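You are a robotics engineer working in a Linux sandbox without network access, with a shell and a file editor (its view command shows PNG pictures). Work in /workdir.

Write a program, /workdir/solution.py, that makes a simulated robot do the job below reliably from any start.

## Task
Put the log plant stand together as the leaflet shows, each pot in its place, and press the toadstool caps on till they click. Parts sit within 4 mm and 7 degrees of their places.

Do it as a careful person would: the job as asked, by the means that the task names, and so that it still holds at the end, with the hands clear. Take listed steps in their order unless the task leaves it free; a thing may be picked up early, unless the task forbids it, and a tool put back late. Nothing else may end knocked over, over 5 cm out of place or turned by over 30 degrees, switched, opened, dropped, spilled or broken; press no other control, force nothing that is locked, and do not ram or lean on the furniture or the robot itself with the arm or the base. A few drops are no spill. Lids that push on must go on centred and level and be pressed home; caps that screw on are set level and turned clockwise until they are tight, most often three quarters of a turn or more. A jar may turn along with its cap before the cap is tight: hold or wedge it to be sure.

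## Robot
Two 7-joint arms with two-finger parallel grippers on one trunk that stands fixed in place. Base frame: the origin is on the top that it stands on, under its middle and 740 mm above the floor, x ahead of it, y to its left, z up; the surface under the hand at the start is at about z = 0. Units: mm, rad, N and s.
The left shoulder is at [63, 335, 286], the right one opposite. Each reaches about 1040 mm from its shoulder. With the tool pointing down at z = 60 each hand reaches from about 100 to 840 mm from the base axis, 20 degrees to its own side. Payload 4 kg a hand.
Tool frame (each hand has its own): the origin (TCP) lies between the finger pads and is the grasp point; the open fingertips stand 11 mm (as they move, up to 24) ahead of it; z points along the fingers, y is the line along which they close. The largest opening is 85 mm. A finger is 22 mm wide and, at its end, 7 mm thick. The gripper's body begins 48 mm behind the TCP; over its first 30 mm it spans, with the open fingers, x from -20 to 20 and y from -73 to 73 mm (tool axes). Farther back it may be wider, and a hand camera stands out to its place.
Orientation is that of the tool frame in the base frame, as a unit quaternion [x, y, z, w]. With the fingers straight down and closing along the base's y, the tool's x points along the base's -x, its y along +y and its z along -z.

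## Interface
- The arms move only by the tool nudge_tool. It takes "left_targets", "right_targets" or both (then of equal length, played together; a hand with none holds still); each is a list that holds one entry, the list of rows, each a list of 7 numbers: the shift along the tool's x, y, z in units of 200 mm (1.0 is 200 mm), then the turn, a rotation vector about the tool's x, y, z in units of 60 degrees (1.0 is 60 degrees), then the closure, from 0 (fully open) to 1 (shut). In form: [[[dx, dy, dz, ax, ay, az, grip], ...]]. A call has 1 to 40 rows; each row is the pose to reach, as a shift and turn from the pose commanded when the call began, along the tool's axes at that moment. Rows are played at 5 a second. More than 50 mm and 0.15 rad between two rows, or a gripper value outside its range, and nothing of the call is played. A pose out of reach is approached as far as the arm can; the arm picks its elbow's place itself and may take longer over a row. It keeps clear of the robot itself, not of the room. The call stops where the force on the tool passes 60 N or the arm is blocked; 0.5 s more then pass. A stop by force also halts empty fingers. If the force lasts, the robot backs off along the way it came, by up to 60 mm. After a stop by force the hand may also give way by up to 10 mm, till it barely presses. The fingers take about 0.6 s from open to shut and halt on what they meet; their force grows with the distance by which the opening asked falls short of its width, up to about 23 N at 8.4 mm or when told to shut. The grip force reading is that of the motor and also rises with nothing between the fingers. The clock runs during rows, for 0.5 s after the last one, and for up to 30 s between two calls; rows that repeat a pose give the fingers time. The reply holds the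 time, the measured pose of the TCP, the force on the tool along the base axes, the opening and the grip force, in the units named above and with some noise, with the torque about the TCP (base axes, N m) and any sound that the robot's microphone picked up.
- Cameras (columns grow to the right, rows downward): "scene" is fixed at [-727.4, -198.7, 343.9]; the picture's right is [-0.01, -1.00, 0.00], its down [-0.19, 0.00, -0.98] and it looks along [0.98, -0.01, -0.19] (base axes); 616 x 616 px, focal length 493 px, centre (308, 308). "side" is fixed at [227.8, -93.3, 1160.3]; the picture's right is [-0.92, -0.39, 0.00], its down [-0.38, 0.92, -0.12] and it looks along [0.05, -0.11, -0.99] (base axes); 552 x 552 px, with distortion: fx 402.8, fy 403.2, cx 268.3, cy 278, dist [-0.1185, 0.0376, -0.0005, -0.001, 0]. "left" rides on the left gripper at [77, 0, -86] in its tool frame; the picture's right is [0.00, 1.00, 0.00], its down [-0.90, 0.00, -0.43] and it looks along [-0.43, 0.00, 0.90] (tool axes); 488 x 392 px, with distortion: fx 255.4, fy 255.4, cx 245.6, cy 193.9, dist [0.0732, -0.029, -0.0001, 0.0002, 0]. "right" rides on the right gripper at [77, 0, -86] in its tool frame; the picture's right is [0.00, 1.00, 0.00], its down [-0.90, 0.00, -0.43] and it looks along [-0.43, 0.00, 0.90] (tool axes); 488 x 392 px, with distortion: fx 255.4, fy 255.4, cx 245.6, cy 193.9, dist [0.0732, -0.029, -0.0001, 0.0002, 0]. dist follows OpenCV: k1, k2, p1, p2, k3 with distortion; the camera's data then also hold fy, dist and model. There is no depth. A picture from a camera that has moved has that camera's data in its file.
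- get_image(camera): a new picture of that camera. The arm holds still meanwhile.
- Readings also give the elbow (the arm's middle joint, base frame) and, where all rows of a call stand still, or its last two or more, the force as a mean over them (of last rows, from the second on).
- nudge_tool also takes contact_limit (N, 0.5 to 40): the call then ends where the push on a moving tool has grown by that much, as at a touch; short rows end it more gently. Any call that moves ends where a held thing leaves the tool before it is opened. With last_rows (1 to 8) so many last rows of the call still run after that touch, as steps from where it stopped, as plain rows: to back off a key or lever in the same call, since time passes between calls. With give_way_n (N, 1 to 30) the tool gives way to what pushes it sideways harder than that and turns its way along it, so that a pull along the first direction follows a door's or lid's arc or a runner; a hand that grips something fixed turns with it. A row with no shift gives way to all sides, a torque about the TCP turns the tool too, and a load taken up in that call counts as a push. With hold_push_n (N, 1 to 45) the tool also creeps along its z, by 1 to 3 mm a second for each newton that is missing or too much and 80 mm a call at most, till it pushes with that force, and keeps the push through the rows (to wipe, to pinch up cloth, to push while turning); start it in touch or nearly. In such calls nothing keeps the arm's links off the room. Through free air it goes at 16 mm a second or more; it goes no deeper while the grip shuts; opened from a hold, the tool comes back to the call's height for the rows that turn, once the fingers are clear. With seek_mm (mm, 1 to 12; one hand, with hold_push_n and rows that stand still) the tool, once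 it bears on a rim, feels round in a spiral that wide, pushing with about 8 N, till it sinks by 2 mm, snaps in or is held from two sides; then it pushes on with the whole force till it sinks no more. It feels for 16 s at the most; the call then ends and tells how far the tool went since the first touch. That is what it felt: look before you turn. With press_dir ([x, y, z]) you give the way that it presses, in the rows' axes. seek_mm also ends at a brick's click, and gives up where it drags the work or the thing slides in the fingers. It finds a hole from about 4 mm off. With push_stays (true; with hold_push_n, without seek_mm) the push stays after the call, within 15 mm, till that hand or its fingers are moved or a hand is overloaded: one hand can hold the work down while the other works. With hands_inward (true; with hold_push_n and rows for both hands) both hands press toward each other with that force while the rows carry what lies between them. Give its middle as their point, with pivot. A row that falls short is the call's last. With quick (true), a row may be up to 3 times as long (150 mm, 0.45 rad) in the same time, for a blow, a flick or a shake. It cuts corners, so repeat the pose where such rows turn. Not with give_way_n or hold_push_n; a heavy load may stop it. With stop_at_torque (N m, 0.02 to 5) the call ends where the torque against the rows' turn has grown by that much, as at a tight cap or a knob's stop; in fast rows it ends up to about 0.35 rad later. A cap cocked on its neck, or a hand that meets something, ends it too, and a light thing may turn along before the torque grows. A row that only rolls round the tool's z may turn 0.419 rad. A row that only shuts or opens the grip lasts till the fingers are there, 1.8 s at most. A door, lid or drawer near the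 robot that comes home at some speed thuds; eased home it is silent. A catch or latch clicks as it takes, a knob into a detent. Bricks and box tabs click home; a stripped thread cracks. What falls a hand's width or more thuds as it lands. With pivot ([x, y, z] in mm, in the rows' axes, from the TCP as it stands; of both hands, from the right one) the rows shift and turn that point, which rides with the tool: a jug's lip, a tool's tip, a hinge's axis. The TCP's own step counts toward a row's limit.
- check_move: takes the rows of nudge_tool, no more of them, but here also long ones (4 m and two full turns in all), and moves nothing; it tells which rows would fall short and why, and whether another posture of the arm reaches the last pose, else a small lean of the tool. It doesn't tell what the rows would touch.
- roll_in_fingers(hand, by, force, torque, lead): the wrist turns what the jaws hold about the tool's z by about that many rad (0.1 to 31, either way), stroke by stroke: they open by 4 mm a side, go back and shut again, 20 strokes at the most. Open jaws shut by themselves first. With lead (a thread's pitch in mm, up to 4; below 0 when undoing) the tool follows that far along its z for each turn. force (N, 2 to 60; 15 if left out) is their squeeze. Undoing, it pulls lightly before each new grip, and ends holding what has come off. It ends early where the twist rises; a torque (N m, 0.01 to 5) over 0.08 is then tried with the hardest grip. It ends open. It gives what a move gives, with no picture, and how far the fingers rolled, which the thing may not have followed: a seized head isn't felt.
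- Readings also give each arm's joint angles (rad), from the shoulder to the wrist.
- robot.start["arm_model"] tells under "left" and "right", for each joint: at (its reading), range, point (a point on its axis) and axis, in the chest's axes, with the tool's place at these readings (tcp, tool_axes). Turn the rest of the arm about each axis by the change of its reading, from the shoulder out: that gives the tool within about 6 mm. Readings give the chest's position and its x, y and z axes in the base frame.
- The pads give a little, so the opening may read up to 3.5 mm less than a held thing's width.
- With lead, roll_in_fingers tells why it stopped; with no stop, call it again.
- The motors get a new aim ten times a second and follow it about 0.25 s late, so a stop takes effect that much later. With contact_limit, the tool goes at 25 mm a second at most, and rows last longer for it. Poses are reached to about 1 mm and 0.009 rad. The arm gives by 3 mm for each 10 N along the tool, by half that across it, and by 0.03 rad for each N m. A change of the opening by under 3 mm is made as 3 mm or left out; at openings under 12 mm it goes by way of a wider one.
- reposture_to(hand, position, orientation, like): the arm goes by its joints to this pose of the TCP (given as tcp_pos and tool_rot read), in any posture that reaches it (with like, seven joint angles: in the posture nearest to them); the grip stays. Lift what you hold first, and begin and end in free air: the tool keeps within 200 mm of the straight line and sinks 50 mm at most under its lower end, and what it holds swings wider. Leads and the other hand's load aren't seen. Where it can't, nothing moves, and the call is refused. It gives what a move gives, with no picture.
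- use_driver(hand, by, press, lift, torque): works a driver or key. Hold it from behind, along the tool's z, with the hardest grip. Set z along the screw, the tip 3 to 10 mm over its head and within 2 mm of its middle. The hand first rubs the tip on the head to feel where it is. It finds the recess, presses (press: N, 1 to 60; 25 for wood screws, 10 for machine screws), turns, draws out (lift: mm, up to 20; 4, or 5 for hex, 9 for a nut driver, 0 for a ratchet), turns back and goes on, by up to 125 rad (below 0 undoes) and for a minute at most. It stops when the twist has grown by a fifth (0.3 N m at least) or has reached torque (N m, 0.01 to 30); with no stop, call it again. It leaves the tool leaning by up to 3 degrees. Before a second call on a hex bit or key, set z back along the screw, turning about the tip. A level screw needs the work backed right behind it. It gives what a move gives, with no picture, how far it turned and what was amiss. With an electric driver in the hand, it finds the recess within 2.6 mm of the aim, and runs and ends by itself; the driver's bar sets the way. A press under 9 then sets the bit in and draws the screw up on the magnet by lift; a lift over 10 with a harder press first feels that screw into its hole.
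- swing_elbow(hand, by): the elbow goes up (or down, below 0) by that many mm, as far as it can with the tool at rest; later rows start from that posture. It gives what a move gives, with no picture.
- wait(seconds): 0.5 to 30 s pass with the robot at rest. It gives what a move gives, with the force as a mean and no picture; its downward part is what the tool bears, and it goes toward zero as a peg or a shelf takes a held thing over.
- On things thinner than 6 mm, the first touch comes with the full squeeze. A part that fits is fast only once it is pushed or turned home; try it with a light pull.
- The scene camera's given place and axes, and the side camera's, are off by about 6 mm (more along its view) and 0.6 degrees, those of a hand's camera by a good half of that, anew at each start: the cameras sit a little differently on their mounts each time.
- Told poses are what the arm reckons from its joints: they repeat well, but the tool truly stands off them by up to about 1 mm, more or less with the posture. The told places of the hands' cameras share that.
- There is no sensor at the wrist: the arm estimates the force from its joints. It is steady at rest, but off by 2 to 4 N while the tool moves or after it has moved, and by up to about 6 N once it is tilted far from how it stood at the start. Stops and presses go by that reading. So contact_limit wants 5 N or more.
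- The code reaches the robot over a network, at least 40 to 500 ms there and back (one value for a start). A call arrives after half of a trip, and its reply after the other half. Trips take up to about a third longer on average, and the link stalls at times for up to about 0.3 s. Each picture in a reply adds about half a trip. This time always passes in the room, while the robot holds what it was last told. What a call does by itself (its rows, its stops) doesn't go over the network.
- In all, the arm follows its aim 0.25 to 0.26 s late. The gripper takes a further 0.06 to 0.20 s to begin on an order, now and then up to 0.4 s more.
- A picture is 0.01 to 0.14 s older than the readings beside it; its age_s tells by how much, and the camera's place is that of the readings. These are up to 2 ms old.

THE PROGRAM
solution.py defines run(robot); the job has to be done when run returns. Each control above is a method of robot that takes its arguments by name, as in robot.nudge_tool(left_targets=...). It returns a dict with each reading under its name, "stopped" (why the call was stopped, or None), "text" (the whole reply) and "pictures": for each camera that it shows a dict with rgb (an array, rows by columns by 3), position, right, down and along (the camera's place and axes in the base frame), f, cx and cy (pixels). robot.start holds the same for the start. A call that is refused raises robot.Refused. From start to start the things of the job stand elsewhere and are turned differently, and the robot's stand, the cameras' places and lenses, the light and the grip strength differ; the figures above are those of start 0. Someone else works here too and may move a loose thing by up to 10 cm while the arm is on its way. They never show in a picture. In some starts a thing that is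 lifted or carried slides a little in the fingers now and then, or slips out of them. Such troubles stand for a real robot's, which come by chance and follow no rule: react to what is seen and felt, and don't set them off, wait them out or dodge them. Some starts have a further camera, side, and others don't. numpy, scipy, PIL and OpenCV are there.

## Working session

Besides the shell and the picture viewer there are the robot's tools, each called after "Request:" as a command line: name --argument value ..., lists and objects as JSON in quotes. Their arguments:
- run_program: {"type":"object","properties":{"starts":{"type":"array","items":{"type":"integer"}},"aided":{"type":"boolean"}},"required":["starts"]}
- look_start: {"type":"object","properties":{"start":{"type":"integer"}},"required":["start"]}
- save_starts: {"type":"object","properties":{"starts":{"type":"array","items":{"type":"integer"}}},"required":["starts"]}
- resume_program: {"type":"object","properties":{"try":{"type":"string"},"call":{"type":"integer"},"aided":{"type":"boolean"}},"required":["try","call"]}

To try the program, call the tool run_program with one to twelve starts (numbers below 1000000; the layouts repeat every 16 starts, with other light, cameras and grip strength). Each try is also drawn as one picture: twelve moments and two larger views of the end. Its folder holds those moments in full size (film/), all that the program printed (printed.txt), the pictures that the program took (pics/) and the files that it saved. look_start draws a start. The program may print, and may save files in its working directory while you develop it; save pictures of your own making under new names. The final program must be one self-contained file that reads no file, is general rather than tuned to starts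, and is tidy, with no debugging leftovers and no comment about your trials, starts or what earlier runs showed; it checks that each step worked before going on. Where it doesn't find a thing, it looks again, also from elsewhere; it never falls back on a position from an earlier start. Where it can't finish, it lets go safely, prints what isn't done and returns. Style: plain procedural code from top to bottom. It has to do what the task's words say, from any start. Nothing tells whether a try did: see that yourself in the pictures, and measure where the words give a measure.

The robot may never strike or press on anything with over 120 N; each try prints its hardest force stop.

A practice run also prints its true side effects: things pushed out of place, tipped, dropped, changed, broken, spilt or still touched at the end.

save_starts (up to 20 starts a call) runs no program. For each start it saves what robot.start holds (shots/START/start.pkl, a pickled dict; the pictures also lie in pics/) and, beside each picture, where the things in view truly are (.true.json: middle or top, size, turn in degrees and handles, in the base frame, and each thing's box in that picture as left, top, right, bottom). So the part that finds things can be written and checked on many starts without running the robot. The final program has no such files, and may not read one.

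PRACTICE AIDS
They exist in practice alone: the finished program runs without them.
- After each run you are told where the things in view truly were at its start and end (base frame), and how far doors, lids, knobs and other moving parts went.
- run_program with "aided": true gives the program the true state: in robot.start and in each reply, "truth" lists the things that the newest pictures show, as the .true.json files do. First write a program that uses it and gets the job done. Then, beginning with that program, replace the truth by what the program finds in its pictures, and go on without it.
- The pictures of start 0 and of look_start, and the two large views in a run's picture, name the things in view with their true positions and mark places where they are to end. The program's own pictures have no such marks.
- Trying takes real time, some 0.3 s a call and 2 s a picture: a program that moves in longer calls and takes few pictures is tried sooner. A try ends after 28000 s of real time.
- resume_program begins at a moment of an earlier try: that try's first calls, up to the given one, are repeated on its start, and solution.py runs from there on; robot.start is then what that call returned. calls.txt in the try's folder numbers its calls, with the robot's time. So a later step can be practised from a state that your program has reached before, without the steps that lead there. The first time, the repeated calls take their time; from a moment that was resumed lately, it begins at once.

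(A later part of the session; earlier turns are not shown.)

```bash
cd /workdir; cat src/p4_plan.py src/p5_stock.py
```

```text
# ---------------------------------------------------------------- choosing grips

def open_gap(kind):
    return SHAPES[kind]["width"] + 14


def pad_reach(cosine):
    """How far a fingertip reaches past the point that it pinches, along a line at this cosine to the finger."""
    return 6 * np.abs(cosine) + 11 * np.sqrt(np.maximum(1 - cosine ** 2, 0))


def over_floor(gap, positions, tools, floor):
    """These TCP positions, raised where the fingertips, at this opening, would touch the floor."""
    down = -tools[..., 2, 2]
    lowest = floor + 1 + pad_reach(down) + (tip_ahead(gap) - 6) * down
    return positions + np.maximum(lowest - positions[..., 2], 0)[..., None] * UP


def floor_of(part):
    return part.foot[2] - foot_height(part.kind, part.axis)


def grip_positions(part, tools):
    """Where the TCP stands when the fingers, turned like this, hold the part."""
    shape, fingers = SHAPES[part.kind], tools[..., 2]
    pinch = part.foot + (shape["grip"] + pad_reach(fingers @ part.axis))[..., None] * part.axis
    return over_floor(shape["width"], pinch - (tip_ahead(shape["width"]) - 6) * fingers, tools, floor_of(part))


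def set_positions(held, places, tools):
    """Where the TCP stands when the held part rests on these places, or is as near to that as the hand gets."""
    feet = places + foot_height(held.kind, tools.reshape(-1, 3, 3)[0] @ held.axis) * UP
    positions = over_floor(SHAPES[held.kind]["width"], feet - tools @ held.foot, tools, places[..., 2])
    return positions + np.maximum(-positions - tools @ HEEL_AT, 0) * UP


def in_hand(part, position, tool):
    """The part in the tool's frame; the jaws turn it square to their line of closing."""
    return make_part(part.kind, (part.foot - position) @ tool, unit(part.axis @ tool * [1, 0, 1]))


def held_part(arm):
    return make_part(arm.held.kind, arm.position + arm.rot @ arm.held.foot, arm.rot @ arm.held.axis)


def righting_tilt(axis):
    """The tool's tilt that stands a part with this axis in the hand upright, or the nearest, and what then lacks."""
    wanted = np.arctan2(axis[..., 0], -axis[..., 2])
    tilt = np.clip(wanted, TILTS.min(), TILTS.max())
    return tilt, np.abs(wanted - tilt)


def approaches(job, arm, positions, tools, balls, held_balls, part):
    """Ways straight down to these poses at a part: each has its postures at the top and the bottom, and a cost."""
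    but = [part, job.slab] if to_slab(job, positions[0] * [1, 1, 0]) < 0 else [part]
    both, lifts = np.vstack([balls, held_balls]), HEIGHTS[HEIGHTS >= 90]
    gaps = np.array([hand_clearance(job, positions + h * UP, tools, balls, -100, but) for h in HEIGHTS])
    gaps[0, hand_clearance(job, positions, tools, balls, 0, [part]) < -1.5] = -1
    at_top = np.minimum(gaps[-len(lifts):], [hand_clearance(job, positions + h * UP, tools, held_balls, -100, but) for h in lifts])
    least = np.minimum(np.minimum.accumulate(gaps)[-len(lifts):], at_top + (0 if part is None else 12))
    best = np.argmax(np.minimum(at_top, 18) - lifts[:, None] / 40 - 100 * (least <= 0), 0)
    lifts, gaps = lifts[best], least[best, np.arange(len(best))]
    sight = positions[:, None] + np.linspace(0.35, 0.8, 4)[:, None] * (tools @ CAMERA_AT)[:, None]
    hidden = np.minimum(to_work(job, sight, but), to_mast(sight)).min(1) < 8
    usable = np.flatnonzero(gaps > 0)
    tops, which = postures(arm, positions[usable] + lifts[usable, None] * UP, tools[usable])
    which = usable[which]
    q, gap, room = tops, gaps[which], joint_room(arm, tops)
    for share in (1, 0.66, 0.33, -0.05):
        if not len(q):
            break
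        q, reached = follow(arm, q, positions[which] + share * lifts[which, None] * UP, tools[which], 3)
        room = np.minimum(room, joint_room(arm, q))
        gap = np.minimum(gap, arm_clearance(job, arm, q, both, alone=True))
        good = reached & (room > 0.07) & (gap > 0) & (np.abs(q[:, 3]) > 0.3)
        q, tops, which, gap, room = q[good], tops[good], which[good], gap[good], room[good]
    cost = 6 * np.exp(-gap / 7) + 10 * np.maximum(0.3 - room, 0) + lifts[which] / 150 + 3 * hidden[which]
    cost += job.unease * job.random.random(len(positions))[which]
    return [SimpleNamespace(arm=arm, part=part, top=tops[k], bottom=q[k], position=positions[i], tool=tools[i], lift=lifts[i], cost=cost[k])
            for k, i in enumerate(which)]


def ways_to_take(job, arm, part, tilt):
    tools = tool_down(YAWS + np.arctan2(part.axis[1], part.axis[0]), tilt)
    tools = tools[np.abs(tools[:, :, 1] @ part.axis) < 0.27]
    positions = grip_positions(part, tools)
    holding = hand_balls(SHAPES[part.kind]["width"], in_hand(part, positions[0], tools[0]))
    return approaches(job, arm, positions, tools, hand_balls(open_gap(part.kind)), holding, part)


def ways_to_set(job, arm, held, places, part=None, righted=1.0):
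    """Ways to stand the held part on one of these places, with the tool leant by this share of what rights the part."""
    tools = tool_down(np.tile(YAWS, len(places)), righted * righting_tilt(held.axis)[0])
    positions = set_positions(held, np.repeat(places, len(YAWS), 0), tools)
    holding = hand_balls(SHAPES[held.kind]["width"], held)
    return approaches(job, arm, positions, tools, hand_balls(open_gap(held.kind)), holding, part)


def total_cost(way):
    return way.cost + 0.7 * joint_distance(way.top, way.arm.q)


def plan_grips(job, parts, seat=None):
    """Ways to take one of these parts so that the same hand can stand it on the seat, or else on the table."""
    plans = []
    for tilt in TILTS if seat is None else TILTS[:5]:
        if seat is not None and plans and min(map(total_cost, plans)) < 4 + 4 * abs(tilt):
            break
        for part in parts:
            for arm in job.arms.values():
                takes = ways_to_take(job, arm, part, tilt)
                if takes and seat is not None:
                    puts = ways_to_set(job, arm, in_hand(part, takes[0].position, takes[0].tool), seat[None], part)
                    tops, costs = np.array([put.top for put in puts]), np.array([put.cost for put in puts])
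                    takes = takes if puts else []
                for take in takes:
                    put_tilt, lacking = righting_tilt(part.axis @ take.tool)
                    take.cost += 2 * (abs(tilt) + tilt ** 2 + put_tilt ** 4) + 25 * lacking
                    take.cost += 0 if seat is None else (joint_distance(take.top, tops) + costs).min()
                plans += takes
    return plans


def ways_to_press(job, cap):
    """Ways to bring shut fingertips down on a cap."""
    ways = []
    for tilt in TILTS[:7]:
        tools = tool_down(YAWS, tilt)
        positions = cap.foot + (SHAPES["cap"]["height"] + 7 * abs(np.sin(tilt))) * UP - tip_ahead(0) * tools[:, :, 2]
        for arm in job.arms.values():
            ways += approaches(job, arm, positions, tools, hand_balls(0), hand_balls(0), cap)
        if ways:
            break
    return ways


def ways_to_push(job, part, yaws, tilts):
    """Ways to set shut fingertips beside a part, each with a stroke that pushes it out to where it has more room."""
    own, shut, middle = np.array(part_balls(part)), hand_balls(0), middle_of(part)
    but = [part, job.slab] if floor_of(part) > SLAB_TOP / 2 else [part]
    ways = []
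    for yaw, heading in zip(YAWS, ring(len(YAWS))):
        centres = own[:, :3] + np.outer([0, 10, 20, 35, 55], heading)[:, None]
        gaps = [to_work(job, centres, but), to_room(job, centres), to_robot(job, centres), from_bench_edge(job, centres) - 90]
        room = (np.minimum.reduce(gaps) - own[:, 3]).min(1)
        if room.min() < min(room[0], 5) - 2.5:
            continue
        tools = tool_down(yaw + np.repeat(yaws, len(tilts)), np.tile(tilts, len(yaws)))
        behind = np.max((middle - own[:, :3]) @ heading + own[:, 3]) + 19
        tips = middle * [1, 1, 0] - behind * heading
        positions = over_floor(0, tips - (tip_ahead(0) - 6) * tools[:, :, 2], tools, floor_of(part) + 2)
        stroke = 65 * heading
        clear = np.min([hand_clearance(job, positions + t * stroke, tools, shut, 0, but) for t in (0.25, 0.5, 0.75, 1)], 0) > 0
        for arm in job.arms.values() if clear.any() else ():
            for way in approaches(job, arm, positions[clear], tools[clear], shut, shut, None):
                way.stroke, way.cost = stroke, way.cost - min(room[-1], 45) / 3
                ways.append(way)
    return [way for way in sorted(ways, key=total_cost)[:100] if can_slide(job, way.arm, way.bottom, way.position + way.stroke, way.tool)]


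def can_slide(job, arm, q, position, tool):
    q, reached = follow(arm, q, position, tool, 6)
    return reached[0] and joint_room(arm, q)[0] > 0.05 and arm_clearance(job, arm, q, hand_balls(0), alone=True)[0] > 0


def with_parts(job, parts):
    """The job as it would stand with just these parts about."""
    return SimpleNamespace(**dict(vars(job), parts=parts, unease=0))


def can_take(job, part, tilts, most_cost):
    return any(way.cost < most_cost for tilt in tilts for arm in job.arms.values() for way in ways_to_take(job, arm, part, tilt))


def gets_hemmed_in(job, part):
    """Whether the stand, once built up to this part's turn, would leave the fingers no good way to it."""
    turn = max(step for step, (kind, _, _) in enumerate(STEPS) if kind == part.kind)
    later = with_parts(job, [make_part(STEPS[step][0], seat_of(job, step)) for step in range(turn)])
    return to_slab(job, part.foot) < 170 and not can_take(later, part, TILTS[:7], 6)


def in_the_way(job, part):
    """Parts, loose or topmost on the stand, that have to go before a hand can take this one, or at least push it."""
    left, gone = [other for other in job.parts if other is not part], []
    stuck = not ways_to_push(job, part, YAWS[::6], TILTS[:5])
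    for other in sorted(left, key=lambda other: to_part(middle_of(part) + 60 * UP, other))[:10]:
        stack = [other] if other.step is None else [one for one in stack_on(job, STEPS[other.step][1]) if one.step >= other.step]
        if stack[-1].kind == "cap" and stack[-1].step is not None:
            continue
        left, gone = [one for one in left if not any(one is above for above in stack)], [stack[-1]] + gone
        then = with_parts(job, left)
        if can_take(then, part, TILTS, 9) or stuck and ways_to_push(then, part, YAWS[::6], TILTS[:5]):
            return gone
    return []


def free_places(job):
    """Some places on the table that are near the slab and well clear of everything, most of all of what has fallen."""
    cells = table_cells(job, 30, 480, -650) + 10 * UP
    cells = cells[in_frame(job.wall, cells)[:, 0] > -400]
    fallen = [to_part(cells, part) - 130 for part in job.parts if part.axis[2] < 0.99]
    room = np.minimum.reduce([to_work(job, cells), to_room(job, cells) - 40, to_robot(job, cells) - 50, *fallen])
    worth = np.minimum(room, 130) - 0.25 * np.linalg.norm(cells[:, :2] - job.slab[:2], axis=1) + job.random.normal(0, 25, len(cells))
    return cells[np.argsort(np.where(room > 65, -worth, 1000 - room))[:16]] * [1, 1, 0]


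# ---------------------------------------------------------------- taking stock

def table_cells(job, pitch, half_width, front, back=-30):
    return on_table(job.wall, np.mgrid[-half_width:half_width:pitch, front:back:pitch].reshape(2, -1).T)


def seat_of(job, step):
    _, peg, height = STEPS[step]
    return on_table(job.slab, PEGS[peg], height)


def least_seen(job, views, visited, cells):
    """The middle of the patch among these cells that the views show worst, and how much it lacks, from 0 to 1."""
    cells = cells + 15 * UP
    cells = cells[(np.minimum(to_room(job, cells), to_robot(job, cells)) > 12) & [not is_near(cell, visited) for cell in cells]]
    seen = np.zeros(len(cells))
    for view in views:
        mask = cv2.erode(mask_of(job, view), np.ones((15, 15)), borderValue=0)
        shown = pick(mask, project(view, cells)) * (0.3 + 0.7 * pick(mask, project(view, cells + 80 * UP)))
        seen += shown * np.minimum((400 / np.linalg.norm(cells - view.eye, axis=1)) ** 2, 1.5)
    nearness = np.exp(-np.linalg.norm(cells[:, None] - cells, axis=-1) / 50)
    lack = nearness @ np.exp(-seen) / nearness.sum(1).max()
    return cells[np.argmax(lack)], lack.max()


def survey(job, views):
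    """Adds views to these till the part of the table on which the kit lies is well seen."""
    views, visited, cells = list(views), [], table_cells(job, 30, 530, -700, -150)
    for _ in range(20):
        spot, lack = least_seen(job, views, visited, cells[cells[:, 0] > -70])
        if lack < 0.12:
            break
        visited.append(spot)
        yaws = YAWS + job.random.uniform(0, 1)
        for tilt, height in ((0, 380), (-0.3, 380), (-0.3, 450), (-0.55, 340)):
            arm = bring_camera(job, job.arms.values(), spot, tool_down(yaws, tilt), height)
            if arm is not None:
                views.append(look(job, arm.hand))
                break
    return views


def look_round(job, arms, spot, height, tilt=0.0):
    """Views of a spot from three sides."""
    views, first = [], job.random.uniform(0, 2 * np.pi)
    for side in range(3):
        yaws = first + np.radians(120 * side + np.arange(-45, 46, 15))
        for higher, lean in ((0, tilt), (45, tilt), (45, 0.0), (100, 0.0)):
            arm = bring_camera(job, arms, spot, tool_down(yaws, lean), height + higher)
            if arm is not None:
                views.append(look(job, arm.hand))
                break
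    return views


def look_closely(job, spot):
    return look_round(job, job.arms.values(), spot, 225 + spot[2], tilt=-0.3)


def find_leaflet(job):
    """Finds the leaflet, and by it roughly the wall. The hands turn their cameras round till it shows."""
    for attempt in range(5):
        views = [look(job, camera) for camera in job.robot.start["pictures"] if attempt or camera != "side"]
        job.leaflet = search_leaflet(job, views, (450, 0, -np.pi / 2), (350, 600, np.pi / 2), 20000 * (1 + attempt))
        if job.leaflet is not None:
            job.wall = np.append(on_table(job.leaflet, (0, 120))[:2], job.leaflet[2])
            return
        for arm in job.arms.values():
            rolled = np.append(arm.q[:6], (arm.q[6] + 3.8) % 5.2 - 2.6)
            run_path(job, arm, [rolled])
    raise Setback("the leaflet is not to be seen")


def balance_colours(job, views):
    for hand, arm in job.arms.items():
        own = [view for view in views if view.hand == hand]
        if own:
            arm.white = table_colour(own)
        for view in own:
            develop(view, arm.white)


def calibrate(job, views, height):
    """Adds views of the slab by each hand to these, and finds from them how the cameras sit on the hands."""
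    earlier = len(views)
    for arm in job.arms.values():
        views += look_round(job, [arm], on_table(job.slab, (0, 0), SLAB_TOP), height)
    balance_colours(job, views)
    fit = fit_slab(job, views, job.slab, 6, calibrate=True)
    if np.any((fit.counts > 40)[earlier:] & (fit.shares < 0.4)[earlier:]):
        raise Setback("the views of the slab disagree")
    job.slab = fit.pose
    for arm, mount in zip(job.arms.values(), fit.mounts):
        arm.mount = mount


def get_bearings(job):
    """Finds the room, the slab and the parts, and calibrates the hands' cameras."""
    if job.leaflet is None:
        find_leaflet(job)
    views = survey(job, [])
    balance_colours(job, views)
    leaflet = search_leaflet(job, views, job.leaflet, (25, 25, 0.1), 300)
    job.leaflet = job.leaflet if leaflet is None else leaflet
    job.wall, job.wall_doubt = find_wall(job, views)
    job.slab = search_slab(job, views, on_table(job.wall, (0, -420))[:2], 450)
    if job.slab is None:
        raise Setback("the slab is not to be seen")
    calibrate(job, views, 300)
    find_loose_parts(job, views)
    calibrate(job, views, 170)


def track_slab(job, views, doubt):
    """Brings the slab's pose, and that of the parts on it, up to date; tells how far it has gone."""
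    fit = fit_slab(job, views, job.slab, doubt)
    if fit.counts.sum() < 15:
        return 0.0
    if fit.shares @ fit.counts < 0.45 * fit.counts.sum():
        rough = search_slab(job, views, job.slab[:2], 130 + 40 * job.unease)
        fit = None if rough is None else fit_slab(job, views, rough, 5)
        if fit is None or fit.shares @ fit.counts < max(0.6 * fit.counts.sum(), 45):
            raise Setback("the slab is not where it was")
    gone = np.linalg.norm(on_table(fit.pose, list(PEGS.values())) - on_table(job.slab, list(PEGS.values())), axis=1).max()
    job.slab = fit.pose
    for part in job.parts:
        if part.step is not None:
            part.foot = seat_of(job, part.step)
    return gone


def is_there(fit):
    return fit.edges + 0.55 * min(fit.colours, 0) > 0.26


def is_at(fit, seat):
    """Whether a fit is as near to a seat as the cameras can tell; a part that is not home stands high or askew."""
    off = fit.foot - seat
    return np.hypot(*off[:2]) < 5.5 and -6 < off[2] < 3.5 and fit.axis[2] > np.cos(np.radians(7))


def is_seated(job, part, views):
    """Whether the views leave no doubt that the part is on its seat, or don't show that seat."""
    snug = refit(job, part, views, on_the_flat(1))
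    askew = refit(job, part, views, ANY_WAY)
    off = not part.clicked and not is_at(askew, part.foot)
    # A stalk takes on the slab's tint, so only its outline tells.
    there = snug.edges > 0.18 if part.kind == "stalk" else is_there(snug)
    return not snug.seen or (there and not (off and snug.seen > 1.5 and askew.merit > snug.merit + 0.25))


def steps_done(job):
    return [part.step for part in job.parts if part.step is not None]


def stack_on(job, peg):
    """The parts on a peg, from the lowest up."""
    return sorted((part for part in job.parts if part.step is not None and STEPS[part.step][1] == peg), key=lambda part: part.step)


def forget(job, part):
    job.parts = [other for other in job.parts if other is not part]


def missing_kinds(job):
    known = [part.kind for part in job.parts] + [arm.held.kind for arm in job.arms.values() if arm.held is not None]
    return [kind for kind in SHAPES if known.count(kind) < sum(step[0] == kind for step in STEPS)]


def open_steps(job):
    """For each peg, the first step that is not done."""
    left = [[step for step, (_, on, _) in enumerate(STEPS) if on == peg and step not in steps_done(job)] for peg in PEGS]
    return sorted(steps[0] for steps in left if steps)


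def candidates(job, views, fallen):
    """Fits of the missing parts to the views: standing on the table, or with fallen anywhere and in any pose."""
    cells = table_cells(job, 5, 720 if fallen else 540, -780)
    masks = [mask_of(job, view) for view in views]
    if not fallen:
        cells = cells[to_slab(job, cells) > 0]
        for view, mask in zip(views, masks):
            blot(view, mask, np.vstack([on_table(job.slab, slab_outline()[0] * 1.08, z) for z in (0, SLAB_TOP)]))
    fits = []
    for kind in missing_kinds(job):
        places = likely_places(job, kind, views, masks, cells, rest_axes(kind) if fallen else [UP])
        fits += [refit(job, part, views, resting_freedom(part, 4)) for part in places[:24 if fallen else 6]]
        if fallen:
            fits += [refit(job, make_part(kind, seat_of(job, step)), views, ANY_WAY) for step in open_steps(job)]
    return sorted((fit for fit in fits if sureness(fit) > 0.4 and fit.edges > 0.15), key=lambda fit: -fit.merit)


def is_near(point, spots):
    return any(np.linalg.norm((point - spot)[:2]) < 50 for spot in spots)


def search_parts(job, views, visited):
    """Notes the missing parts that the views show beyond doubt, and gives the likeliest places of the others.

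    A part that doesn't stand on the table counts only near a spot that was visited for a close look."""
    hunches = []
    for fallen in (True, False) if visited else (False, True):
        for fit in candidates(job, views, fallen) if missing_kinds(job) else ():
            shape, middle = SHAPES[fit.kind], middle_of(fit)
            room = min(to_robot(job, middle), to_mast(middle), *(to_part(middle, part) for part in job.parts))
            if room < min(shape["radius"], shape["height"] / 2) - 9 or fit.kind not in missing_kinds(job):
                continue
            close = is_near(middle, visited)
            fit = best_pose(job, fit, views) if close or not fallen else fit
            sure = fit.kind in missing_kinds(job) and fit.edges > 0.3 and sureness(fit) > (1 if fit.seen > 1.5 else 1.2)
            if sure and (close and fit.seen > 1.5 or not fallen and fit.axis[2] == 1):
                job.parts.append(fit)
            elif not close:
                hunches.append(fit)
    hunches.sort(key=lambda fit: np.linalg.norm(fit.foot[:2] - job.slab[:2]) / 2000 - fit.edges * min(fit.seen, 2) ** 0.5)
    return [middle_of(fit) for fit in hunches if fit.kind in missing_kinds(job)]


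def find_loose_parts(job, views):
    """Finds the loose parts in these views; for those that don't show, looks closer and from elsewhere."""
    job.parts, visited = [part for part in job.parts if part.step is not None], []
    hunches = search_parts(job, views, visited)
    while missing_kinds(job) and len(visited) < 9:
        job.floor = max(45, *(SHAPES[kind]["height"] + 11 for kind in missing_kinds(job)))
        visited.append(hunches[0] if hunches and len(visited) % 3 < 2 else least_seen(job, views, visited, table_cells(job, 30, 720, -780))[0])
        views = views + look_closely(job, visited[-1])
        hunches = search_parts(job, views, visited)
    job.floor, job.vain_searches = 45, job.vain_searches + 1 if missing_kinds(job) else 0
    for part in job.parts:
        for step in open_steps(job) if part.step is None else ():
            if STEPS[step][0] == part.kind and is_at(part, seat_of(job, step)):
                part.foot, part.axis, part.step = seat_of(job, step), UP, step


def take_stock(job):
    """Checks the slab and the topmost parts on it and, if the hands are free, finds all loose parts anew.

    Where a part has gone from its seat, the one under it is still to be checked."""
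    built = len(steps_done(job))
    views = look_round(job, job.arms.values(), on_table(job.slab, (0, 0), 70), 340, tilt=-0.3)
    if not views:
        raise Setback("no camera gets to the slab")
    track_slab(job, views, 3)
    for part in [part for peg in PEGS for part in stack_on(job, peg)[-1:]]:
        if not is_seated(job, part, views) and not is_seated(job, part, views + look_closely(job, middle_of(part))):
            forget(job, part)
    if open_steps(job) and all(arm.held is None for arm in job.arms.values()):
        find_loose_parts(job, survey(job, views))
    job.stale = len(steps_done(job)) < built
```

```bash
cd /workdir; cat src/p6_job.py; cat dev/spy.py; cat dev/first.py; cat dev/sum.py
```

```text
# ---------------------------------------------------------------- handling the parts

def go_over(job, ways, gap=None):
    """Takes an arm to the top of the best of these ways that it can get to, and gives that way; else None."""
    ways = sorted(ways, key=total_cost)
    for _ in range(5):
        if not ways:
            break
        way = ways[0]
        if gap is not None and abs(way.arm.gap - gap) > 3:
            slide(job, way.arm, closure=closure_for(gap))
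        if travel(job, way.arm, way.top, [way.bottom]):
            way.arm.clear_z = way.position[2] + way.lift
            return way
        ways = [other for other in ways if other.arm is not way.arm or joint_distance(other.top, way.top) > 0.8]
    return None


def sight(job, arm, part, from_above=True):
    """Makes sure that a loose part is near the hand, and brings its pose up to date; tells whether it is as thought.

    Only a view from above tells how the part rests. If the part is hidden, the fingers have to tell."""
    views = [look(job, arm.hand)]
    fit = refit(job, part, views, resting_freedom(part, 4))
    if not fit.seen:
        return True
    fit = best_pose(job, part, views) if from_above else fit
    if not is_there(fit) or fit.kind != part.kind:
        raise Setback("the %s is not where it was" % part.kind)
    as_thought = fit.axis @ part.axis > 0.94 and np.linalg.norm(middle_of(fit) - middle_of(part)) < 8
    part.foot, part.axis = fit.foot, fit.axis
    return as_thought


def fit_held(job, arm, view, freedom):
    return fit_part(job, held_part(arm), [view], [np.ones_like(view.free)], freedom)


def take(job, way):
    """Goes down on a part, looking at it on the way, grips it, measures it in the fingers and lifts it."""
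    arm, part = way.arm, way.part
    over_part = min(hull_of(part)[:, 2].max() + 36 - way.position[2], way.lift)
    for height, pace in ((over_part, {}), (0, GENTLY), (0, GENTLY)):
        if not sight(job, arm, part, from_above=not pace):
            return rise(job, arm)
        target = grip_positions(part, way.tool) + height * UP
        if np.linalg.norm(target - arm.aim) > 1.5:
            move(job, arm, target, way.tool, **pace)
    slide(job, arm, closure=1)
    if abs(arm.gap - SHAPES[part.kind]["width"]) > 5:
        slide(job, arm, closure=closure_for(open_gap(part.kind)))
        raise Setback("the fingers missed the %s" % part.kind)
    forget(job, part)
    arm.held = in_hand(part, arm.position, arm.rot)
    arm.held.foot[1] = 0
    fit = fit_held(job, arm, look(job, arm.hand), resting_freedom(part, 2))
    if fit.edges > 0.25:
        arm.held = in_hand(fit, arm.position, arm.rot)
    rise(job, arm)


def push_clear(job, parts):
    """Pushes one of these parts, which the fingers don't get round, out into the open; tells whether it could."""
    for yaws, tilts in ((YAWS[::6], TILTS[:5]), (YAWS[::2], TILTS[1:8])):
        way = go_over(job, [way for part in parts for way in ways_to_push(job, part, yaws, tilts)], 0)
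        if way is not None:
            break
    else:
        return False
    job.stale = True
    move(job, way.arm, way.position + 45 * UP, way.tool)
    move(job, way.arm, way.position, **GENTLY)
    slide(job, way.arm, way.position + way.stroke, step=3, contact_limit=8)
    move(job, way.arm, way.position)
    rise(job, way.arm)
    return True


def pick_up(job, parts, errand=None):
    """Takes one of these parts for a step, or else to be set down elsewhere; tells whether a hand got at one."""
    ways = plan_grips(job, parts, None if errand is None else seat_of(job, errand))
    way = go_over(job, ways, max(open_gap(part.kind) for part in parts))
    if way is not None:
        way.arm.errand = errand
        take(job, way)
    return way is not None


def make_room(job, parts):
    """Takes away a part that hems in one of these, off the stand if need be; tells whether it could."""
    return any(pick_up(job, [other]) for part in parts for other in in_the_way(job, part))


def get_out(job, parts):
    """Takes one of these parts to put it elsewhere, or else does something toward that; tells whether it could."""
    if not parts or pick_up(job, parts):
        return bool(parts)
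    job.tangles += 1
    return any(remedy(job, parts) for remedy in ((push_clear, make_room) if job.tangles % 3 else (make_room, push_clear)))


def fetch(job, step):
    """Takes a part for this step. First, though, what is in the way, has fallen or is badly placed is put elsewhere."""
    loose = [part for part in job.parts if part.step is None]
    if get_out(job, [part for part in loose if to_slab(job, middle_of(part) * [1, 1, 0]) < 0]):
        return
    if get_out(job, [part for part in loose if part.kind != STEPS[step][0] and gets_hemmed_in(job, part)]):
        return
    wanted = [part for part in loose if part.kind == STEPS[step][0]]
    standing = [part for part in wanted if part.axis[2] > 0.99]
    if not (standing and pick_up(job, standing, step) or get_out(job, wanted)):
        raise Setback("no hand gets at the %s" % STEPS[step][0])


def check_hold(job, arm, view):
    """Measures how the held part has slid in the fingers; tells whether it is still held as it was taken."""
    if has_lost(arm):
        raise Setback("the %s left the hand" % arm.held.kind)
    slid = fit_held(job, arm, view, [[0, 0, 8, 0, 0, 0]])
    pad = np.array([[*(5 * arm.rot[:, 0]), 0, 0, 0], [*(6 * arm.rot[:, 2]), 0, 0, 0], [0, 0, 0, *(0.15 * arm.rot[:, 1])]])
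    turned = fit_held(job, arm, view, pad)
    best = turned if turned.merit > slid.merit + 0.3 else slid
    if best.edges > 0.25:
        arm.held = in_hand(best, arm.position, arm.rot)
    return best is slid


def release(job, arm):
    slide(job, arm, closure=closure_for(open_gap(arm.held.kind)))
    if arm.gap < SHAPES[arm.held.kind]["width"] + 8:
        take_readings(job, job.robot.wait(seconds=1))
    arm.held = None
    rise(job, arm)


def stands_off(job, arm, step):
    """How far the held part is above its seat."""
    check_hold(job, arm, look(job, arm.hand))
    return held_part(arm).foot[2] - seat_of(job, step)[2]


def seat(job, arm):
    """Carries the held part over its seat, feels it down onto it, lets go and sees that it sits."""
    step, kind = arm.errand, arm.held.kind
    way = None
    if step in open_steps(job) and abs(arm.gap - SHAPES[kind]["width"]) < 5:
        way = go_over(job, ways_to_set(job, arm, arm.held, seat_of(job, step)[None]))
    if way is None:
        arm.errand = None
        return
    for height, doubt in ((SHAPES[kind]["socket"] + 14, 2), (None, 1)):
        view = look(job, arm.hand)
        if not check_hold(job, arm, view) or track_slab(job, [view], doubt) > 8:
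            return rise(job, arm)
        target = set_positions(arm.held, seat_of(job, step), way.tool)
        move(job, arm, np.append(target[:2], arm.aim[2]) if height is None else target + height * UP, way.tool)
    clicks = job.clicks
    slide(job, arm, target - 5 * UP, step=4, contact_limit=6)
    slide(job, arm, np.append(arm.aim[:2], target[2] - 5), step=2, contact_limit=10 if kind == "cap" else 14)
    if stands_off(job, arm, step) > 3.5:
        slide(job, arm, dwell=10, hold_push_n=10, seek_mm=4, press_dir=(-UP @ arm.aim_rot).tolist())
        if stands_off(job, arm, step) > 3.5:
            arm.errand = None
            raise Setback("the %s did not go onto its seat" % kind)
    part = make_part(kind, seat_of(job, step), UP, step)
    job.parts.append(part)
    release(job, arm)
    part.clicked = job.clicks > clicks
    view = look(job, arm.hand)
    track_slab(job, [view], 2)
    if not is_seated(job, part, [view]):
        raise Setback("the %s doesn't seem to sit on its seat" % kind)
    job.unease = 0


def set_down(job, arm):
    """Stands the held part on a free place of the table; if it can't be turned far enough, it topples upright."""
    check_hold(job, arm, look(job, arm.hand))
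    for righted in (1, 1, 0.9, 0.75, 0.4, 0):
        way = go_over(job, ways_to_set(job, arm, arm.held, free_places(job), righted=righted))
        if way is not None:
            break
    else:
        raise Setback("there is no place to set the %s down" % arm.held.kind)
    move(job, arm, way.position + 25 * UP, way.tool)
    slide(job, arm, way.position - 3 * UP, step=3, contact_limit=7)
    if has_lost(arm):
        raise Setback("the %s left the hand" % arm.held.kind)
    part = make_part(arm.held.kind, middle_of(held_part(arm)) * [1, 1, 0])
    job.parts.append(part)
    release(job, arm)
    sight(job, arm, part)


def press(job, cap):
    """Presses a cap with shut fingertips, a little harder each time, till it clicks."""
    way = go_over(job, ways_to_press(job, cap), 0)
    if way is None:
        raise Setback("no hand gets at the cap")
    arm, offset = way.arm, way.position - cap.foot
    move(job, arm, way.position + 25 * UP, way.tool)
    view = look(job, arm.hand)
    if track_slab(job, [view], 1) > 8:
        return rise(job, arm)
    if not is_seated(job, cap, [view]):
        raise Setback("the cap is not on its stalk")
    move(job, arm, cap.foot + offset + 8 * UP, way.tool)
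    clicks, at_rest = job.clicks, arm.force[2]
    slide(job, arm, cap.foot + offset - 3 * UP, step=2, contact_limit=10)
    for _ in range(7):
        if job.clicks > clicks or arm.force[2] - at_rest > 36 or arm.position[2] < (cap.foot + offset)[2] - 7:
            break
        slide(job, arm, arm.aim - 2.5 * UP)
    rise(job, arm)
    cap.clicked, cap.presses = job.clicks > clicks, cap.presses + 1
    job.stale = not cap.clicked and cap.presses == 1


# ---------------------------------------------------------------- the job

def next_step(job):
    """The first of the leaflet's steps that is left and can be done, or None."""
    loose = [part.kind for part in job.parts if part.step is None]
    steps = [step for step in open_steps(job) if STEPS[step][0] in loose]
    steps += [cap.step for cap in job.parts if cap.kind == "cap" and cap.step is not None and not cap.clicked and cap.presses < 3]
    return min((step for step in steps if job.tries[step] < MOST_TRIES), default=None)


def advance(job):
    """Does the next thing that is to be done; False when nothing is left."""
    holder = next((arm for arm in job.arms.values() if arm.held is not None), None)
    step = next_step(job)
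    in_doubt = (step is None and not job.checked) or (missing_kinds(job) and job.vain_searches < 3)
    if not job.ready:
        get_bearings(job)
        job.ready, job.stale, job.unease = True, False, 0
    elif job.stale or (holder is None and in_doubt):
        take_stock(job)
        job.checked = holder is None
    elif holder is not None and holder.errand is None:
        set_down(job, holder)
    elif holder is not None:
        job.tries[holder.errand] += 1
        seat(job, holder)
    elif step is not None:
        job.tries[step] += 1
        job.checked = False
        cap = next((part for part in job.parts if part.step == step), None)
        fetch(job, step) if cap is None else press(job, cap)
    else:
        return False
    return True


def recover(job):
    """After a setback: lets things come to rest and takes the hands up and clear."""
    job.stale, job.unease = True, job.unease + 1
    take_readings(job, job.robot.wait(seconds=2))
    for arm in job.arms.values():
        if has_lost(arm):
            arm.held = None
        if arm.clear_z > arm.position[2] + 4:
            slide(job, arm, np.append(arm.aim[:2], arm.clear_z))


def let_go(job, arm):
    """Lowers what a hand still holds till it rests, opens, and goes back up."""
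    arm.clear_z = arm.aim[2]
    for _ in range(3):
        if slide(job, arm, np.append(arm.aim[:2], max(arm.aim[2] - 190, 10)), step=5, contact_limit=7)["stopped"]:
            break
    slide(job, arm, closure=closure_for(open_gap(arm.held.kind)))
    slide(job, arm, np.append(arm.aim[:2], arm.clear_z))


def run(robot):
    job = SimpleNamespace(
        robot=robot, arms={hand: make_arm(robot.start, hand) for hand in HANDS}, random=np.random.default_rng(0),
        models={kind: make_model(shape["profile"]) for kind, shape in SHAPES.items()},
        leaflet=None, wall=None, wall_doubt=0.07, floor=130, slab=None, parts=[],
        ready=False, stale=False, checked=False, unease=0, vain_searches=0, tangles=0, clicks=0, tries=[0] * len(STEPS))
    take_readings(job, robot.start)
    for arm in job.arms.values():
        arm.aim, arm.aim_rot = arm.position, arm.rot
    for _ in range(200):
        try:
            if job.unease > 15 or not advance(job):
                break
        except Setback as setback:
            print("Setback:", setback)
            recover(job)
    for arm in job.arms.values():
        if arm.held is not None:
            let_go(job, arm)
    done = [part.step for part in job.parts if part.kind != "cap" or part.clicked]
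    undone = ["%s (%s peg)" % STEPS[step][:2] for step in range(len(STEPS)) if step not in done]
    print("Not done: " + ", ".join(undone) if undone else "The plant stand is put together.")


# ================================================================ development wrapper
import pickle,time,traceback,sys
KIND={'toadstool stalk':'stalk','toadstool cap':'cap','log saucer':'saucer'}
LOG=[]; REP=[]; G=SimpleNamespace(job=None,stage='',keep=False)
np.set_printoptions(linewidth=220,suppress=True,precision=2)
class Spy:
    def __init__(s,robot): s.r=robot; s.start=robot.start; s.Refused=robot.Refused; s.last=robot.start; s.truth=robot.start.get('truth'); s.n=0
    def __getattr__(s,name):
        f=getattr(s.r,name)
        def call(**kw):
            s.n+=1
            try: r=f(**kw)
            except s.Refused as e:
                if 'like' in kw: REP.append(dict(kw,n=s.n,q0=s.last[kw['hand']+'_joint angles'],q1=None,other=s.last[HANDS[kw['hand']=='left']+'_joint angles'],gap=s.last[kw['hand']+'_finger_gap'],why=str(e)))
                print('REFUSED',s.n,name,e,np.round(kw.get('like',[]),2)); raise
            if 'like' in kw: REP.append(dict(kw,n=s.n,q0=s.last[kw['hand']+'_joint angles'],q1=r[kw['hand']+'_joint angles'],other=s.last[HANDS[kw['hand']=='left']+'_joint angles'],gap=s.last[kw['hand']+'_finger_gap'],why=r['stopped'],dt=r['time_s']-s.last['time_s']))
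            if 'truth' in r: s.truth=r['truth']
            if 'time_s' in r:
                s.last=r
                h=kw.get('hand') or ('left' if 'left_targets' in kw else 'right')
                extra=[l for l in r['text'].split('\n') if not l.startswith(('stopped','time_s','left_','right_','chest','left joints','right joints'))]
                opt={k:v for k,v in kw.items() if k not in('left_targets','right_targets','hand','position','orientation','like','press_dir')}
                dq=np.abs(np.array(kw['like'])-r[h+'_joint angles']).max().round(2) if 'like' in kw else ''
                print('   ',s.n,name[:5],h[0],r['time_s'],r[h+'_tcp_pos'],'F',r[h+'_ft_force'],'gap',r[h+'_finger_gap'],r[h+'_finger_force'],dq,opt or '',extra or '','STOP '+r['stopped'].replace('the force on the tool changed by as much as was asked','contact')[:90].split('; the commanded')[0] if r['stopped'] else '')
            elif name=='get_image':
                j=G.job; cam=kw['camera']
                if 'heard' in r['text']: print('HEARD IN PICTURE',r['text'])
                state=None if j is None else pickle.dumps(dict(parts=j.parts,slab=j.slab,leaflet=j.leaflet,wall=j.wall,arms={h:dict(mount=a.mount,white=a.white,held=a.held) for h,a in j.arms.items()}))
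                p=dict(r['pictures'][cam]); p.pop('rgb') if not G.keep else None
                LOG.append(dict(n=s.n,sum=int(r['pictures'][cam]['rgb'].sum()),pic=p,cam=cam,tag=G.stage,state=state,read={k:v for k,v in s.last.items() if k not in('pictures','truth','arm_model')},truth=r.get('truth')))
            return r
        return call
def true_of(kind,middle):
    T=[t for t in G.job.robot.truth or [] if KIND.get(t['name'],t['name'])==kind]
    if not T: return ''
    t=min(T,key=lambda t:np.linalg.norm(np.array(t['centre'])-middle))
    return 'err %s tilt %s'%((middle-t['centre']).round(1),t['tilt'])
def say_part(p):
    s='%s mid %s tilt %.0f'%(p.kind,middle_of(p).round(0),np.degrees(np.arccos(np.clip(p.axis[2],-1,1))))
    if hasattr(p,'merit'): s+=' e%.2f c%.2f s%.1f'%(p.edges,p.colours,p.seen)
    return s+' '+true_of(p.kind,middle_of(p))
def hook(name,before=None,after=None,stage=False):
    f=globals()[name]
    def g(*a,**k):
        old=G.stage
        if stage: G.stage=name
        if before: before(*a,**k)
        t=time.process_time()
        try: r=f(*a,**k)
        finally: G.stage=old
        if after: after(r,time.process_time()-t,*a,**k)
        return r
    globals()[name]=g
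def slab_err(pose):
    for t in G.job.robot.truth or []:
        if 'slab' in t['name']:
            d=(pose-[*t['centre'][:2],np.radians(t['yaw'])])*[1,1,57.3]; d[2]=(d[2]+180)%360-180; return d.round(1)
def set_job(job): G.job=job
hook('advance',before=set_job)
for nm in ('get_bearings','take_stock','set_down','press','survey','look_round','find_leaflet','recover'): hook(nm,before=lambda *a,nm=nm,**k:print('>>',nm,'pic',len(LOG)),stage=True)
hook('fetch',before=lambda job,step:print('>> fetch',step,STEPS[step],'pic',len(LOG)),stage=True)
hook('seat',before=lambda job,arm:print('>> seat',arm.errand,arm.hand,'pic',len(LOG)),stage=True)
hook('go_over',after=lambda w,t,job,ways,*a:print('  way',len(ways),None if w is None else (w.arm.hand,'tilt',round(float(np.degrees(righting_tilt(UP@w.tool)[0]))),'cost',round(float(w.cost),1),'lift',int(w.lift)),'cpu %.1f'%t))
hook('least_seen',after=lambda r,t,*a:print('  least_seen',r[0].round(),'%.2f'%r[1]))
hook('plan_grips',after=lambda r,t,*a:print('  plan_grips',len(r),'cpu %.1f'%t))
hook('fit_slab',after=lambda f,t,*a,**k:print('  slab',f.pose.round(2),'err',slab_err(f.pose),'n',f.counts.astype(int),'sh',f.shares,'cpu %.1f'%t,*(['\n    strains',f.strains.round(1),'mounts',(f.mounts/[1,1,1,.003,.003,.003]).round(1).tolist()] if k.get('calibrate') else [])))
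hook('search_flat',after=lambda r,t,*a:print('  search_flat',r[0].round(2),round(float(r[1]),2),'cpu %.1f'%t))
hook('candidates',after=lambda r,t,job,views,fallen:print('  candidates fallen' if fallen else '  candidates',len(views),'cpu %.1f'%t,*['\n      '+say_part(p) for p in r[:(8 if fallen else 17)]]))
hook('search_parts',after=lambda r,t,job,views,vis:print('  FOUND cpu %.1f missing'%t,missing_kinds(job),'visited',np.round(vis[-1:]),'hunches',np.round(r[:3]).tolist(),*['\n      '+say_part(p) for p in job.parts if p.step is None and p.axis[2]<0.99]))
hook('is_seated',after=lambda r,t,job,part,views:print('  is_seated',r,say_part(part)))
hook('sight',after=lambda r,t,job,arm,part,**k:None if r else print('  SIGHT changed',say_part(part)))
hook('best_pose',after=lambda r,t,job,part,views:print('    best moved',(middle_of(r)-middle_of(part)).round(1),say_part(r)) if len(views)==1 or r.axis[2]<1 else None)
_fit=fit_part
def fit_part(job,part,views,masks,freedom,*a):
    r=_fit(job,part,views,masks,freedom,*a)
    if sys._getframe(1).f_code.co_name =='fit_held' or sys._getframe(2).f_code.co_name=='is_seated': print('    fit',len(freedom),'moved',(middle_of(r)-middle_of(part)).round(1),say_part(r))
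    return r
_run=run
def run(robot):
    t=time.time(); c=time.process_time()
    try: _run(Spy(robot))
    except Exception: print('CRASH',traceback.format_exc())
    import resource; print('REAL %.0f CPU %.0f pics %d MB %d'%(time.time()-t,time.process_time()-c,len(LOG),resource.getrusage(0).ru_maxrss/1024))
    pickle.dump(LOG,open('log.pkl','wb')); pickle.dump(REP,open('rep.pkl','wb')); print('\n'*3000)


# ---------------- stop after the first stock-taking; at most two close looks
_look_closely=look_closely; F=SimpleNamespace(n=0)
class Enough(BaseException): pass
def look_closely(job,spot):
    F.n+=1
    if F.n>2: raise Enough
    return _look_closely(job,spot)
_advance=advance
def advance(job):
    G.job=job
    if job.ready:
        print('READY missing',missing_kinds(job),'close looks',F.n); return False
    try: return _advance(job)
    except Enough:
        print('READY gave up, missing',missing_kinds(job)); return False
"""summary of runs: python dev/sum.py 011"""
import sys,glob,re,pickle,numpy as np
sys.path.insert(0,'/workdir/dev')
for d in sorted(glob.glob('/workdir/runs/%s_*'%sys.argv[1]),key=lambda d:int(re.findall(r'start(\d+)',d)[0])):
    T=open(d+'/printed.txt').read(); lines=[l for l in T.split('\n') if l]
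    calls=open(d+'/calls.txt').read().strip().split('\n')
    print(d.split('/')[-1],calls[-1].split(' s ')[0],'seeks',T.count('seek_mm'),'snaps',T.count('heard: snap'),'set_down',T.count('>> set_down'),'|',*[l for l in lines if l.startswith(('REAL','Not done','The plant'))])
    pic=''
    for l in lines:
        if l.startswith('>>'): pic=l
        if l.startswith(('Setback','CRASH','REFUSED')) or ('STOP' in l and 'contact' not in l.split('STOP')[1] and 'sank' not in l): print('      ',pic[3:],'::',l.strip()[:200])
```

```bash
cd /workdir; ls runs | tail -8; sed -n 135,200p runs/023_start101/printed.txt | cut -c1-260
```

```text
022_start117
022_start118
022_start119
023_start101
023_start106
023_start110
023_start116
023_start119
  plan_grips 383 cpu 0.3
    114 nudge l 203.7 [14.5, 73.7, 380.0] F [1.6, 1.6, 0.7] gap 34.8 0.0    
    115 repos r 205.9 [425.8, -315.4, 210.0] F [-0.3, -0.9, -0.7] gap 85.1 0.0 0.01   
    116 repos r 207.9 [416.8, -460.2, 380.0] F [-1.5, -0.6, -0.3] gap 85.1 0.1 0.04   
    117 repos l 210.6 [146.9, -86.2, 281.6] F [2.1, 2.1, 0.9] gap 34.8 0.2 0.01   
    118 repos l 213.2 [358.7, -127.8, 116.7] F [1.3, 2.7, -0.4] gap 34.8 0.1 0.03   
  way 383 ('left', 'tilt', 0, 'cost', 3.0, 'lift', 90) cpu 0.2
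    best moved [-0.6 -0.1  0. ] stalk mid [ 357. -128.   22.] tilt 0 e0.64 c0.80 s1.0 err [-0.6  0.1 -0. ] tilt 0
    120 nudge l 214.2 [357.5, -127.9, 80.5] F [0.7, 1.1, 0.0] gap 34.8 0.1    
    122 nudge l 217.1 [357.6, -127.7, 26.9] F [1.8, 0.3, 0.6] gap 34.8 0.0  {'contact_limit': 10}  
    124 nudge l 218.2 [357.5, -127.6, 26.8] F [1.9, 0.2, 0.7] gap 22.0 23.1    
    fit 2 moved [-0.4  0.5  0. ] stalk mid [ 357. -127.   22.] tilt 0 e0.58 c0.53 s1.0 err [-0.8  0.  -0. ] tilt 0
    126 nudge l 219.7 [357.5, -127.7, 117.4] F [2.6, 1.2, -0.2] gap 22.0 22.5    
>> seat 0 left pic 33
    127 repos l 221.6 [143.8, -148.0, 144.0] F [3.7, 1.4, 2.2] gap 22.0 22.7 0.01   
  way 368 ('left', 'tilt', 0, 'cost', 2.0, 'lift', 90) cpu 0.1
    fit 1 moved [ 0.   0.  -0.2] stalk mid [ 144. -147.  139.] tilt 0 e0.64 c0.56 s1.0 err [-0.4  0.7  0. ] tilt 0
    fit 3 moved [ 2.1  1.2 -2.8] stalk mid [ 146. -146.  136.] tilt 2 e0.70 c0.60 s1.0 err [ 1.7  1.9 -2.6] tilt 0
  slab [ 222.23 -190.4    -0.79] err [ 0.2 -0.4 -0. ] n [91] sh [0.9] cpu 0.0
    129 nudge l 222.8 [143.8, -149.0, 83.9] F [1.7, 2.3, 1.1] gap 22.0 22.7    
    fit 1 moved [ 0.   0.  -0.5] stalk mid [ 144. -148.   78.] tilt 0 e0.68 c0.63 s1.0 err [-0.4  0.7 -0.6] tilt 0
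    fit 3 moved [ 2.   1.1 -3.1] stalk mid [ 146. -147.   76.] tilt 2 e0.75 c0.64 s1.0 err [ 1.6  1.8 -3.2] tilt 0
  slab [ 221.99 -190.42   -0.78] err [-0.  -0.4  0.3] n [65] sh [0.92] cpu 0.0
    131 nudge l 223.7 [142.6, -148.4, 83.9] F [2.2, 2.4, 0.7] gap 22.0 22.9    
    132 nudge l 225.8 [143.2, -148.4, 63.3] F [0.9, 1.3, 0.5] gap 22.0 23.2  {'contact_limit': 6}  STOP stopped in row 8 (left hand): contact
    133 nudge l 227.4 [143.3, -148.6, 62.8] F [1.0, 0.7, 1.2] gap 21.6 23.0  {'contact_limit': 14}  STOP stopped in row 5 (left hand): contact
    fit 1 moved [0. 0. 0.] stalk mid [ 143. -148.   57.] tilt 0 e0.72 c0.59 s1.0 err [ 0.1  1.1 -1.7] tilt 1
    fit 3 moved [ 1.9  1.1 -2.6] stalk mid [ 145. -147.   55.] tilt 1 e0.76 c0.62 s1.0 err [ 2.   2.2 -4.3] tilt 1
    135 nudge l 245.3 [140.8, -144.9, 52.4] F [13.2, 2.5, 7.4] gap 21.1 23.1  {'hold_push_n': 10, 'seek_mm': 4} ['the left tool went since the first touch: [-2.6, 3.7, -1.1]'] 
    fit 1 moved [0.  0.  2.3] stalk mid [ 141. -144.   49.] tilt 1 e0.57 c0.55 s1.0 err [-1.3  0.7  0.2] tilt 1
    fit 3 moved [ 3.   1.7 -1.5] stalk mid [ 144. -143.   45.] tilt 1 e0.66 c0.61 s1.0 err [ 1.7  2.5 -3.6] tilt 1
    137 nudge l 246.8 [140.9, -145.0, 52.3] F [0.9, 3.5, -0.2] gap 35.2 0.1    
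    138 nudge l 248.0 [131.8, -143.8, 139.5] F [2.5, 1.9, 0.8] gap 35.2 0.1    
Setback: the left hand did not get where it was sent
>> recover pic 37
    139 wait r 250.6 [416.7, -459.8, 379.6] F [-1.4, -0.1, 0.1] gap 85.1 0.1  {'seconds': 2}  
    140 nudge l 251.3 [132.0, -144.0, 139.2] F [2.5, 1.8, 0.9] gap 35.2 0.1    
>> take_stock pic 37
>> look_round pic 37
    141 repos l 253.1 [125.1, -52.7, 279.9] F [0.7, 1.1, 0.7] gap 35.2 0.1 0.07   
    142 repos l 254.7 [105.2, 74.1, 380.5] F [0.8, 2.4, -0.4] gap 35.2 0.1 0.01   
    143 repos r 257.0 [402.8, -381.4, 353.8] F [0.6, -1.3, 0.1] gap 85.1 0.0 0.05   
    144 repos r 259.2 [371.1, -311.3, 328.3] F [-0.5, -0.6, -1.0] gap 85.1 0.0 0.04   
    145 repos r 261.5 [325.0, -252.5, 303.5] F [-0.4, 0.0, 1.1] gap 85.1 0.2 0.05   
    146 repos r 263.8 [266.9, -208.9, 280.0] F [0.1, -0.9, -0.6] gap 85.1 0.1 0.06   
    148 repos r 265.8 [270.8, -184.3, 280.7] F [-0.6, -2.0, 0.2] gap 85.1 0.1 0.05   
    150 repos r 267.9 [417.7, -199.9, 380.3] F [-0.8, -1.4, -0.5] gap 85.1 0.2 0.06   
    151 repos l 270.5 [183.0, -160.7, 280.1] F [1.6, 1.1, 0.5] gap 35.2 0.0 0.05   
  slab [ 220.79 -188.44   -0.79] err [ 0.8 -0.4  0.6] n [129 138 139] sh [0.75 0.75 0.65] cpu 0.0
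    fit 2 moved [-0.4  0.2  0. ] stalk mid [ 142. -145.   49.] tilt 0 e0.47 c-0.11 s3.0 err [-0.1  0.1  0. ] tilt 0
    fit 5 moved [-0.6  0.1 -1.7] stalk mid [ 142. -145.   47.] tilt 1 e0.50 c-0.12 s3.0 err [-0.2  0.1 -1.7] tilt 0
  is_seated True stalk mid [ 142. -145.   49.] tilt 0 err [ 0.3 -0.   0. ] tilt 0
>> survey pic 40
  least_seen [ 425. -492.   15.] 0.93
    153 repos r 273.0 [422.5, -492.0, 293.9] F [-0.1, -0.4, -0.2] gap 85.1 0.2 0.05   
  least_seen [ 65. 166.  15.] 0.77
    155 repos l 275.8 [67.3, 165.8, 293.4] F [2.0, 1.2, -0.4] gap 35.2 0.0 0.03   
  least_seen [ 553. -280.   15.] 0.73
    157 repos r 278.2 [550.0, -281.3, 294.1] F [-1.1, 0.1, 0.2] gap 85.1 0.0 0.01   
  least_seen [ 383. -323.   15.] 0.54
    159 repos r 280.8 [379.8, -323.6, 293.7] F [-0.3, 0.1, -0.5] gap 85.1 0.1 0.04   
  least_seen [107.  -4.  15.] 0.54
    161 repos l 283.1 [110.1, -5.8, 293.8] F [-0.3, 0.2, 1.0] gap 35.2 0.2 0.06   
  least_seen [ -20. -259.   15.] 0.40
    163 repos l 285.2 [25.2, 69.2, 372.9] F [1.3, 2.4, 1.6] gap 35.2 0.0 0.03   
    164 repos l 286.9 [-57.9, 110.7, 392.1] F [2.0, 1.2, 0.4] gap 35.2 0.1 0.01   
```

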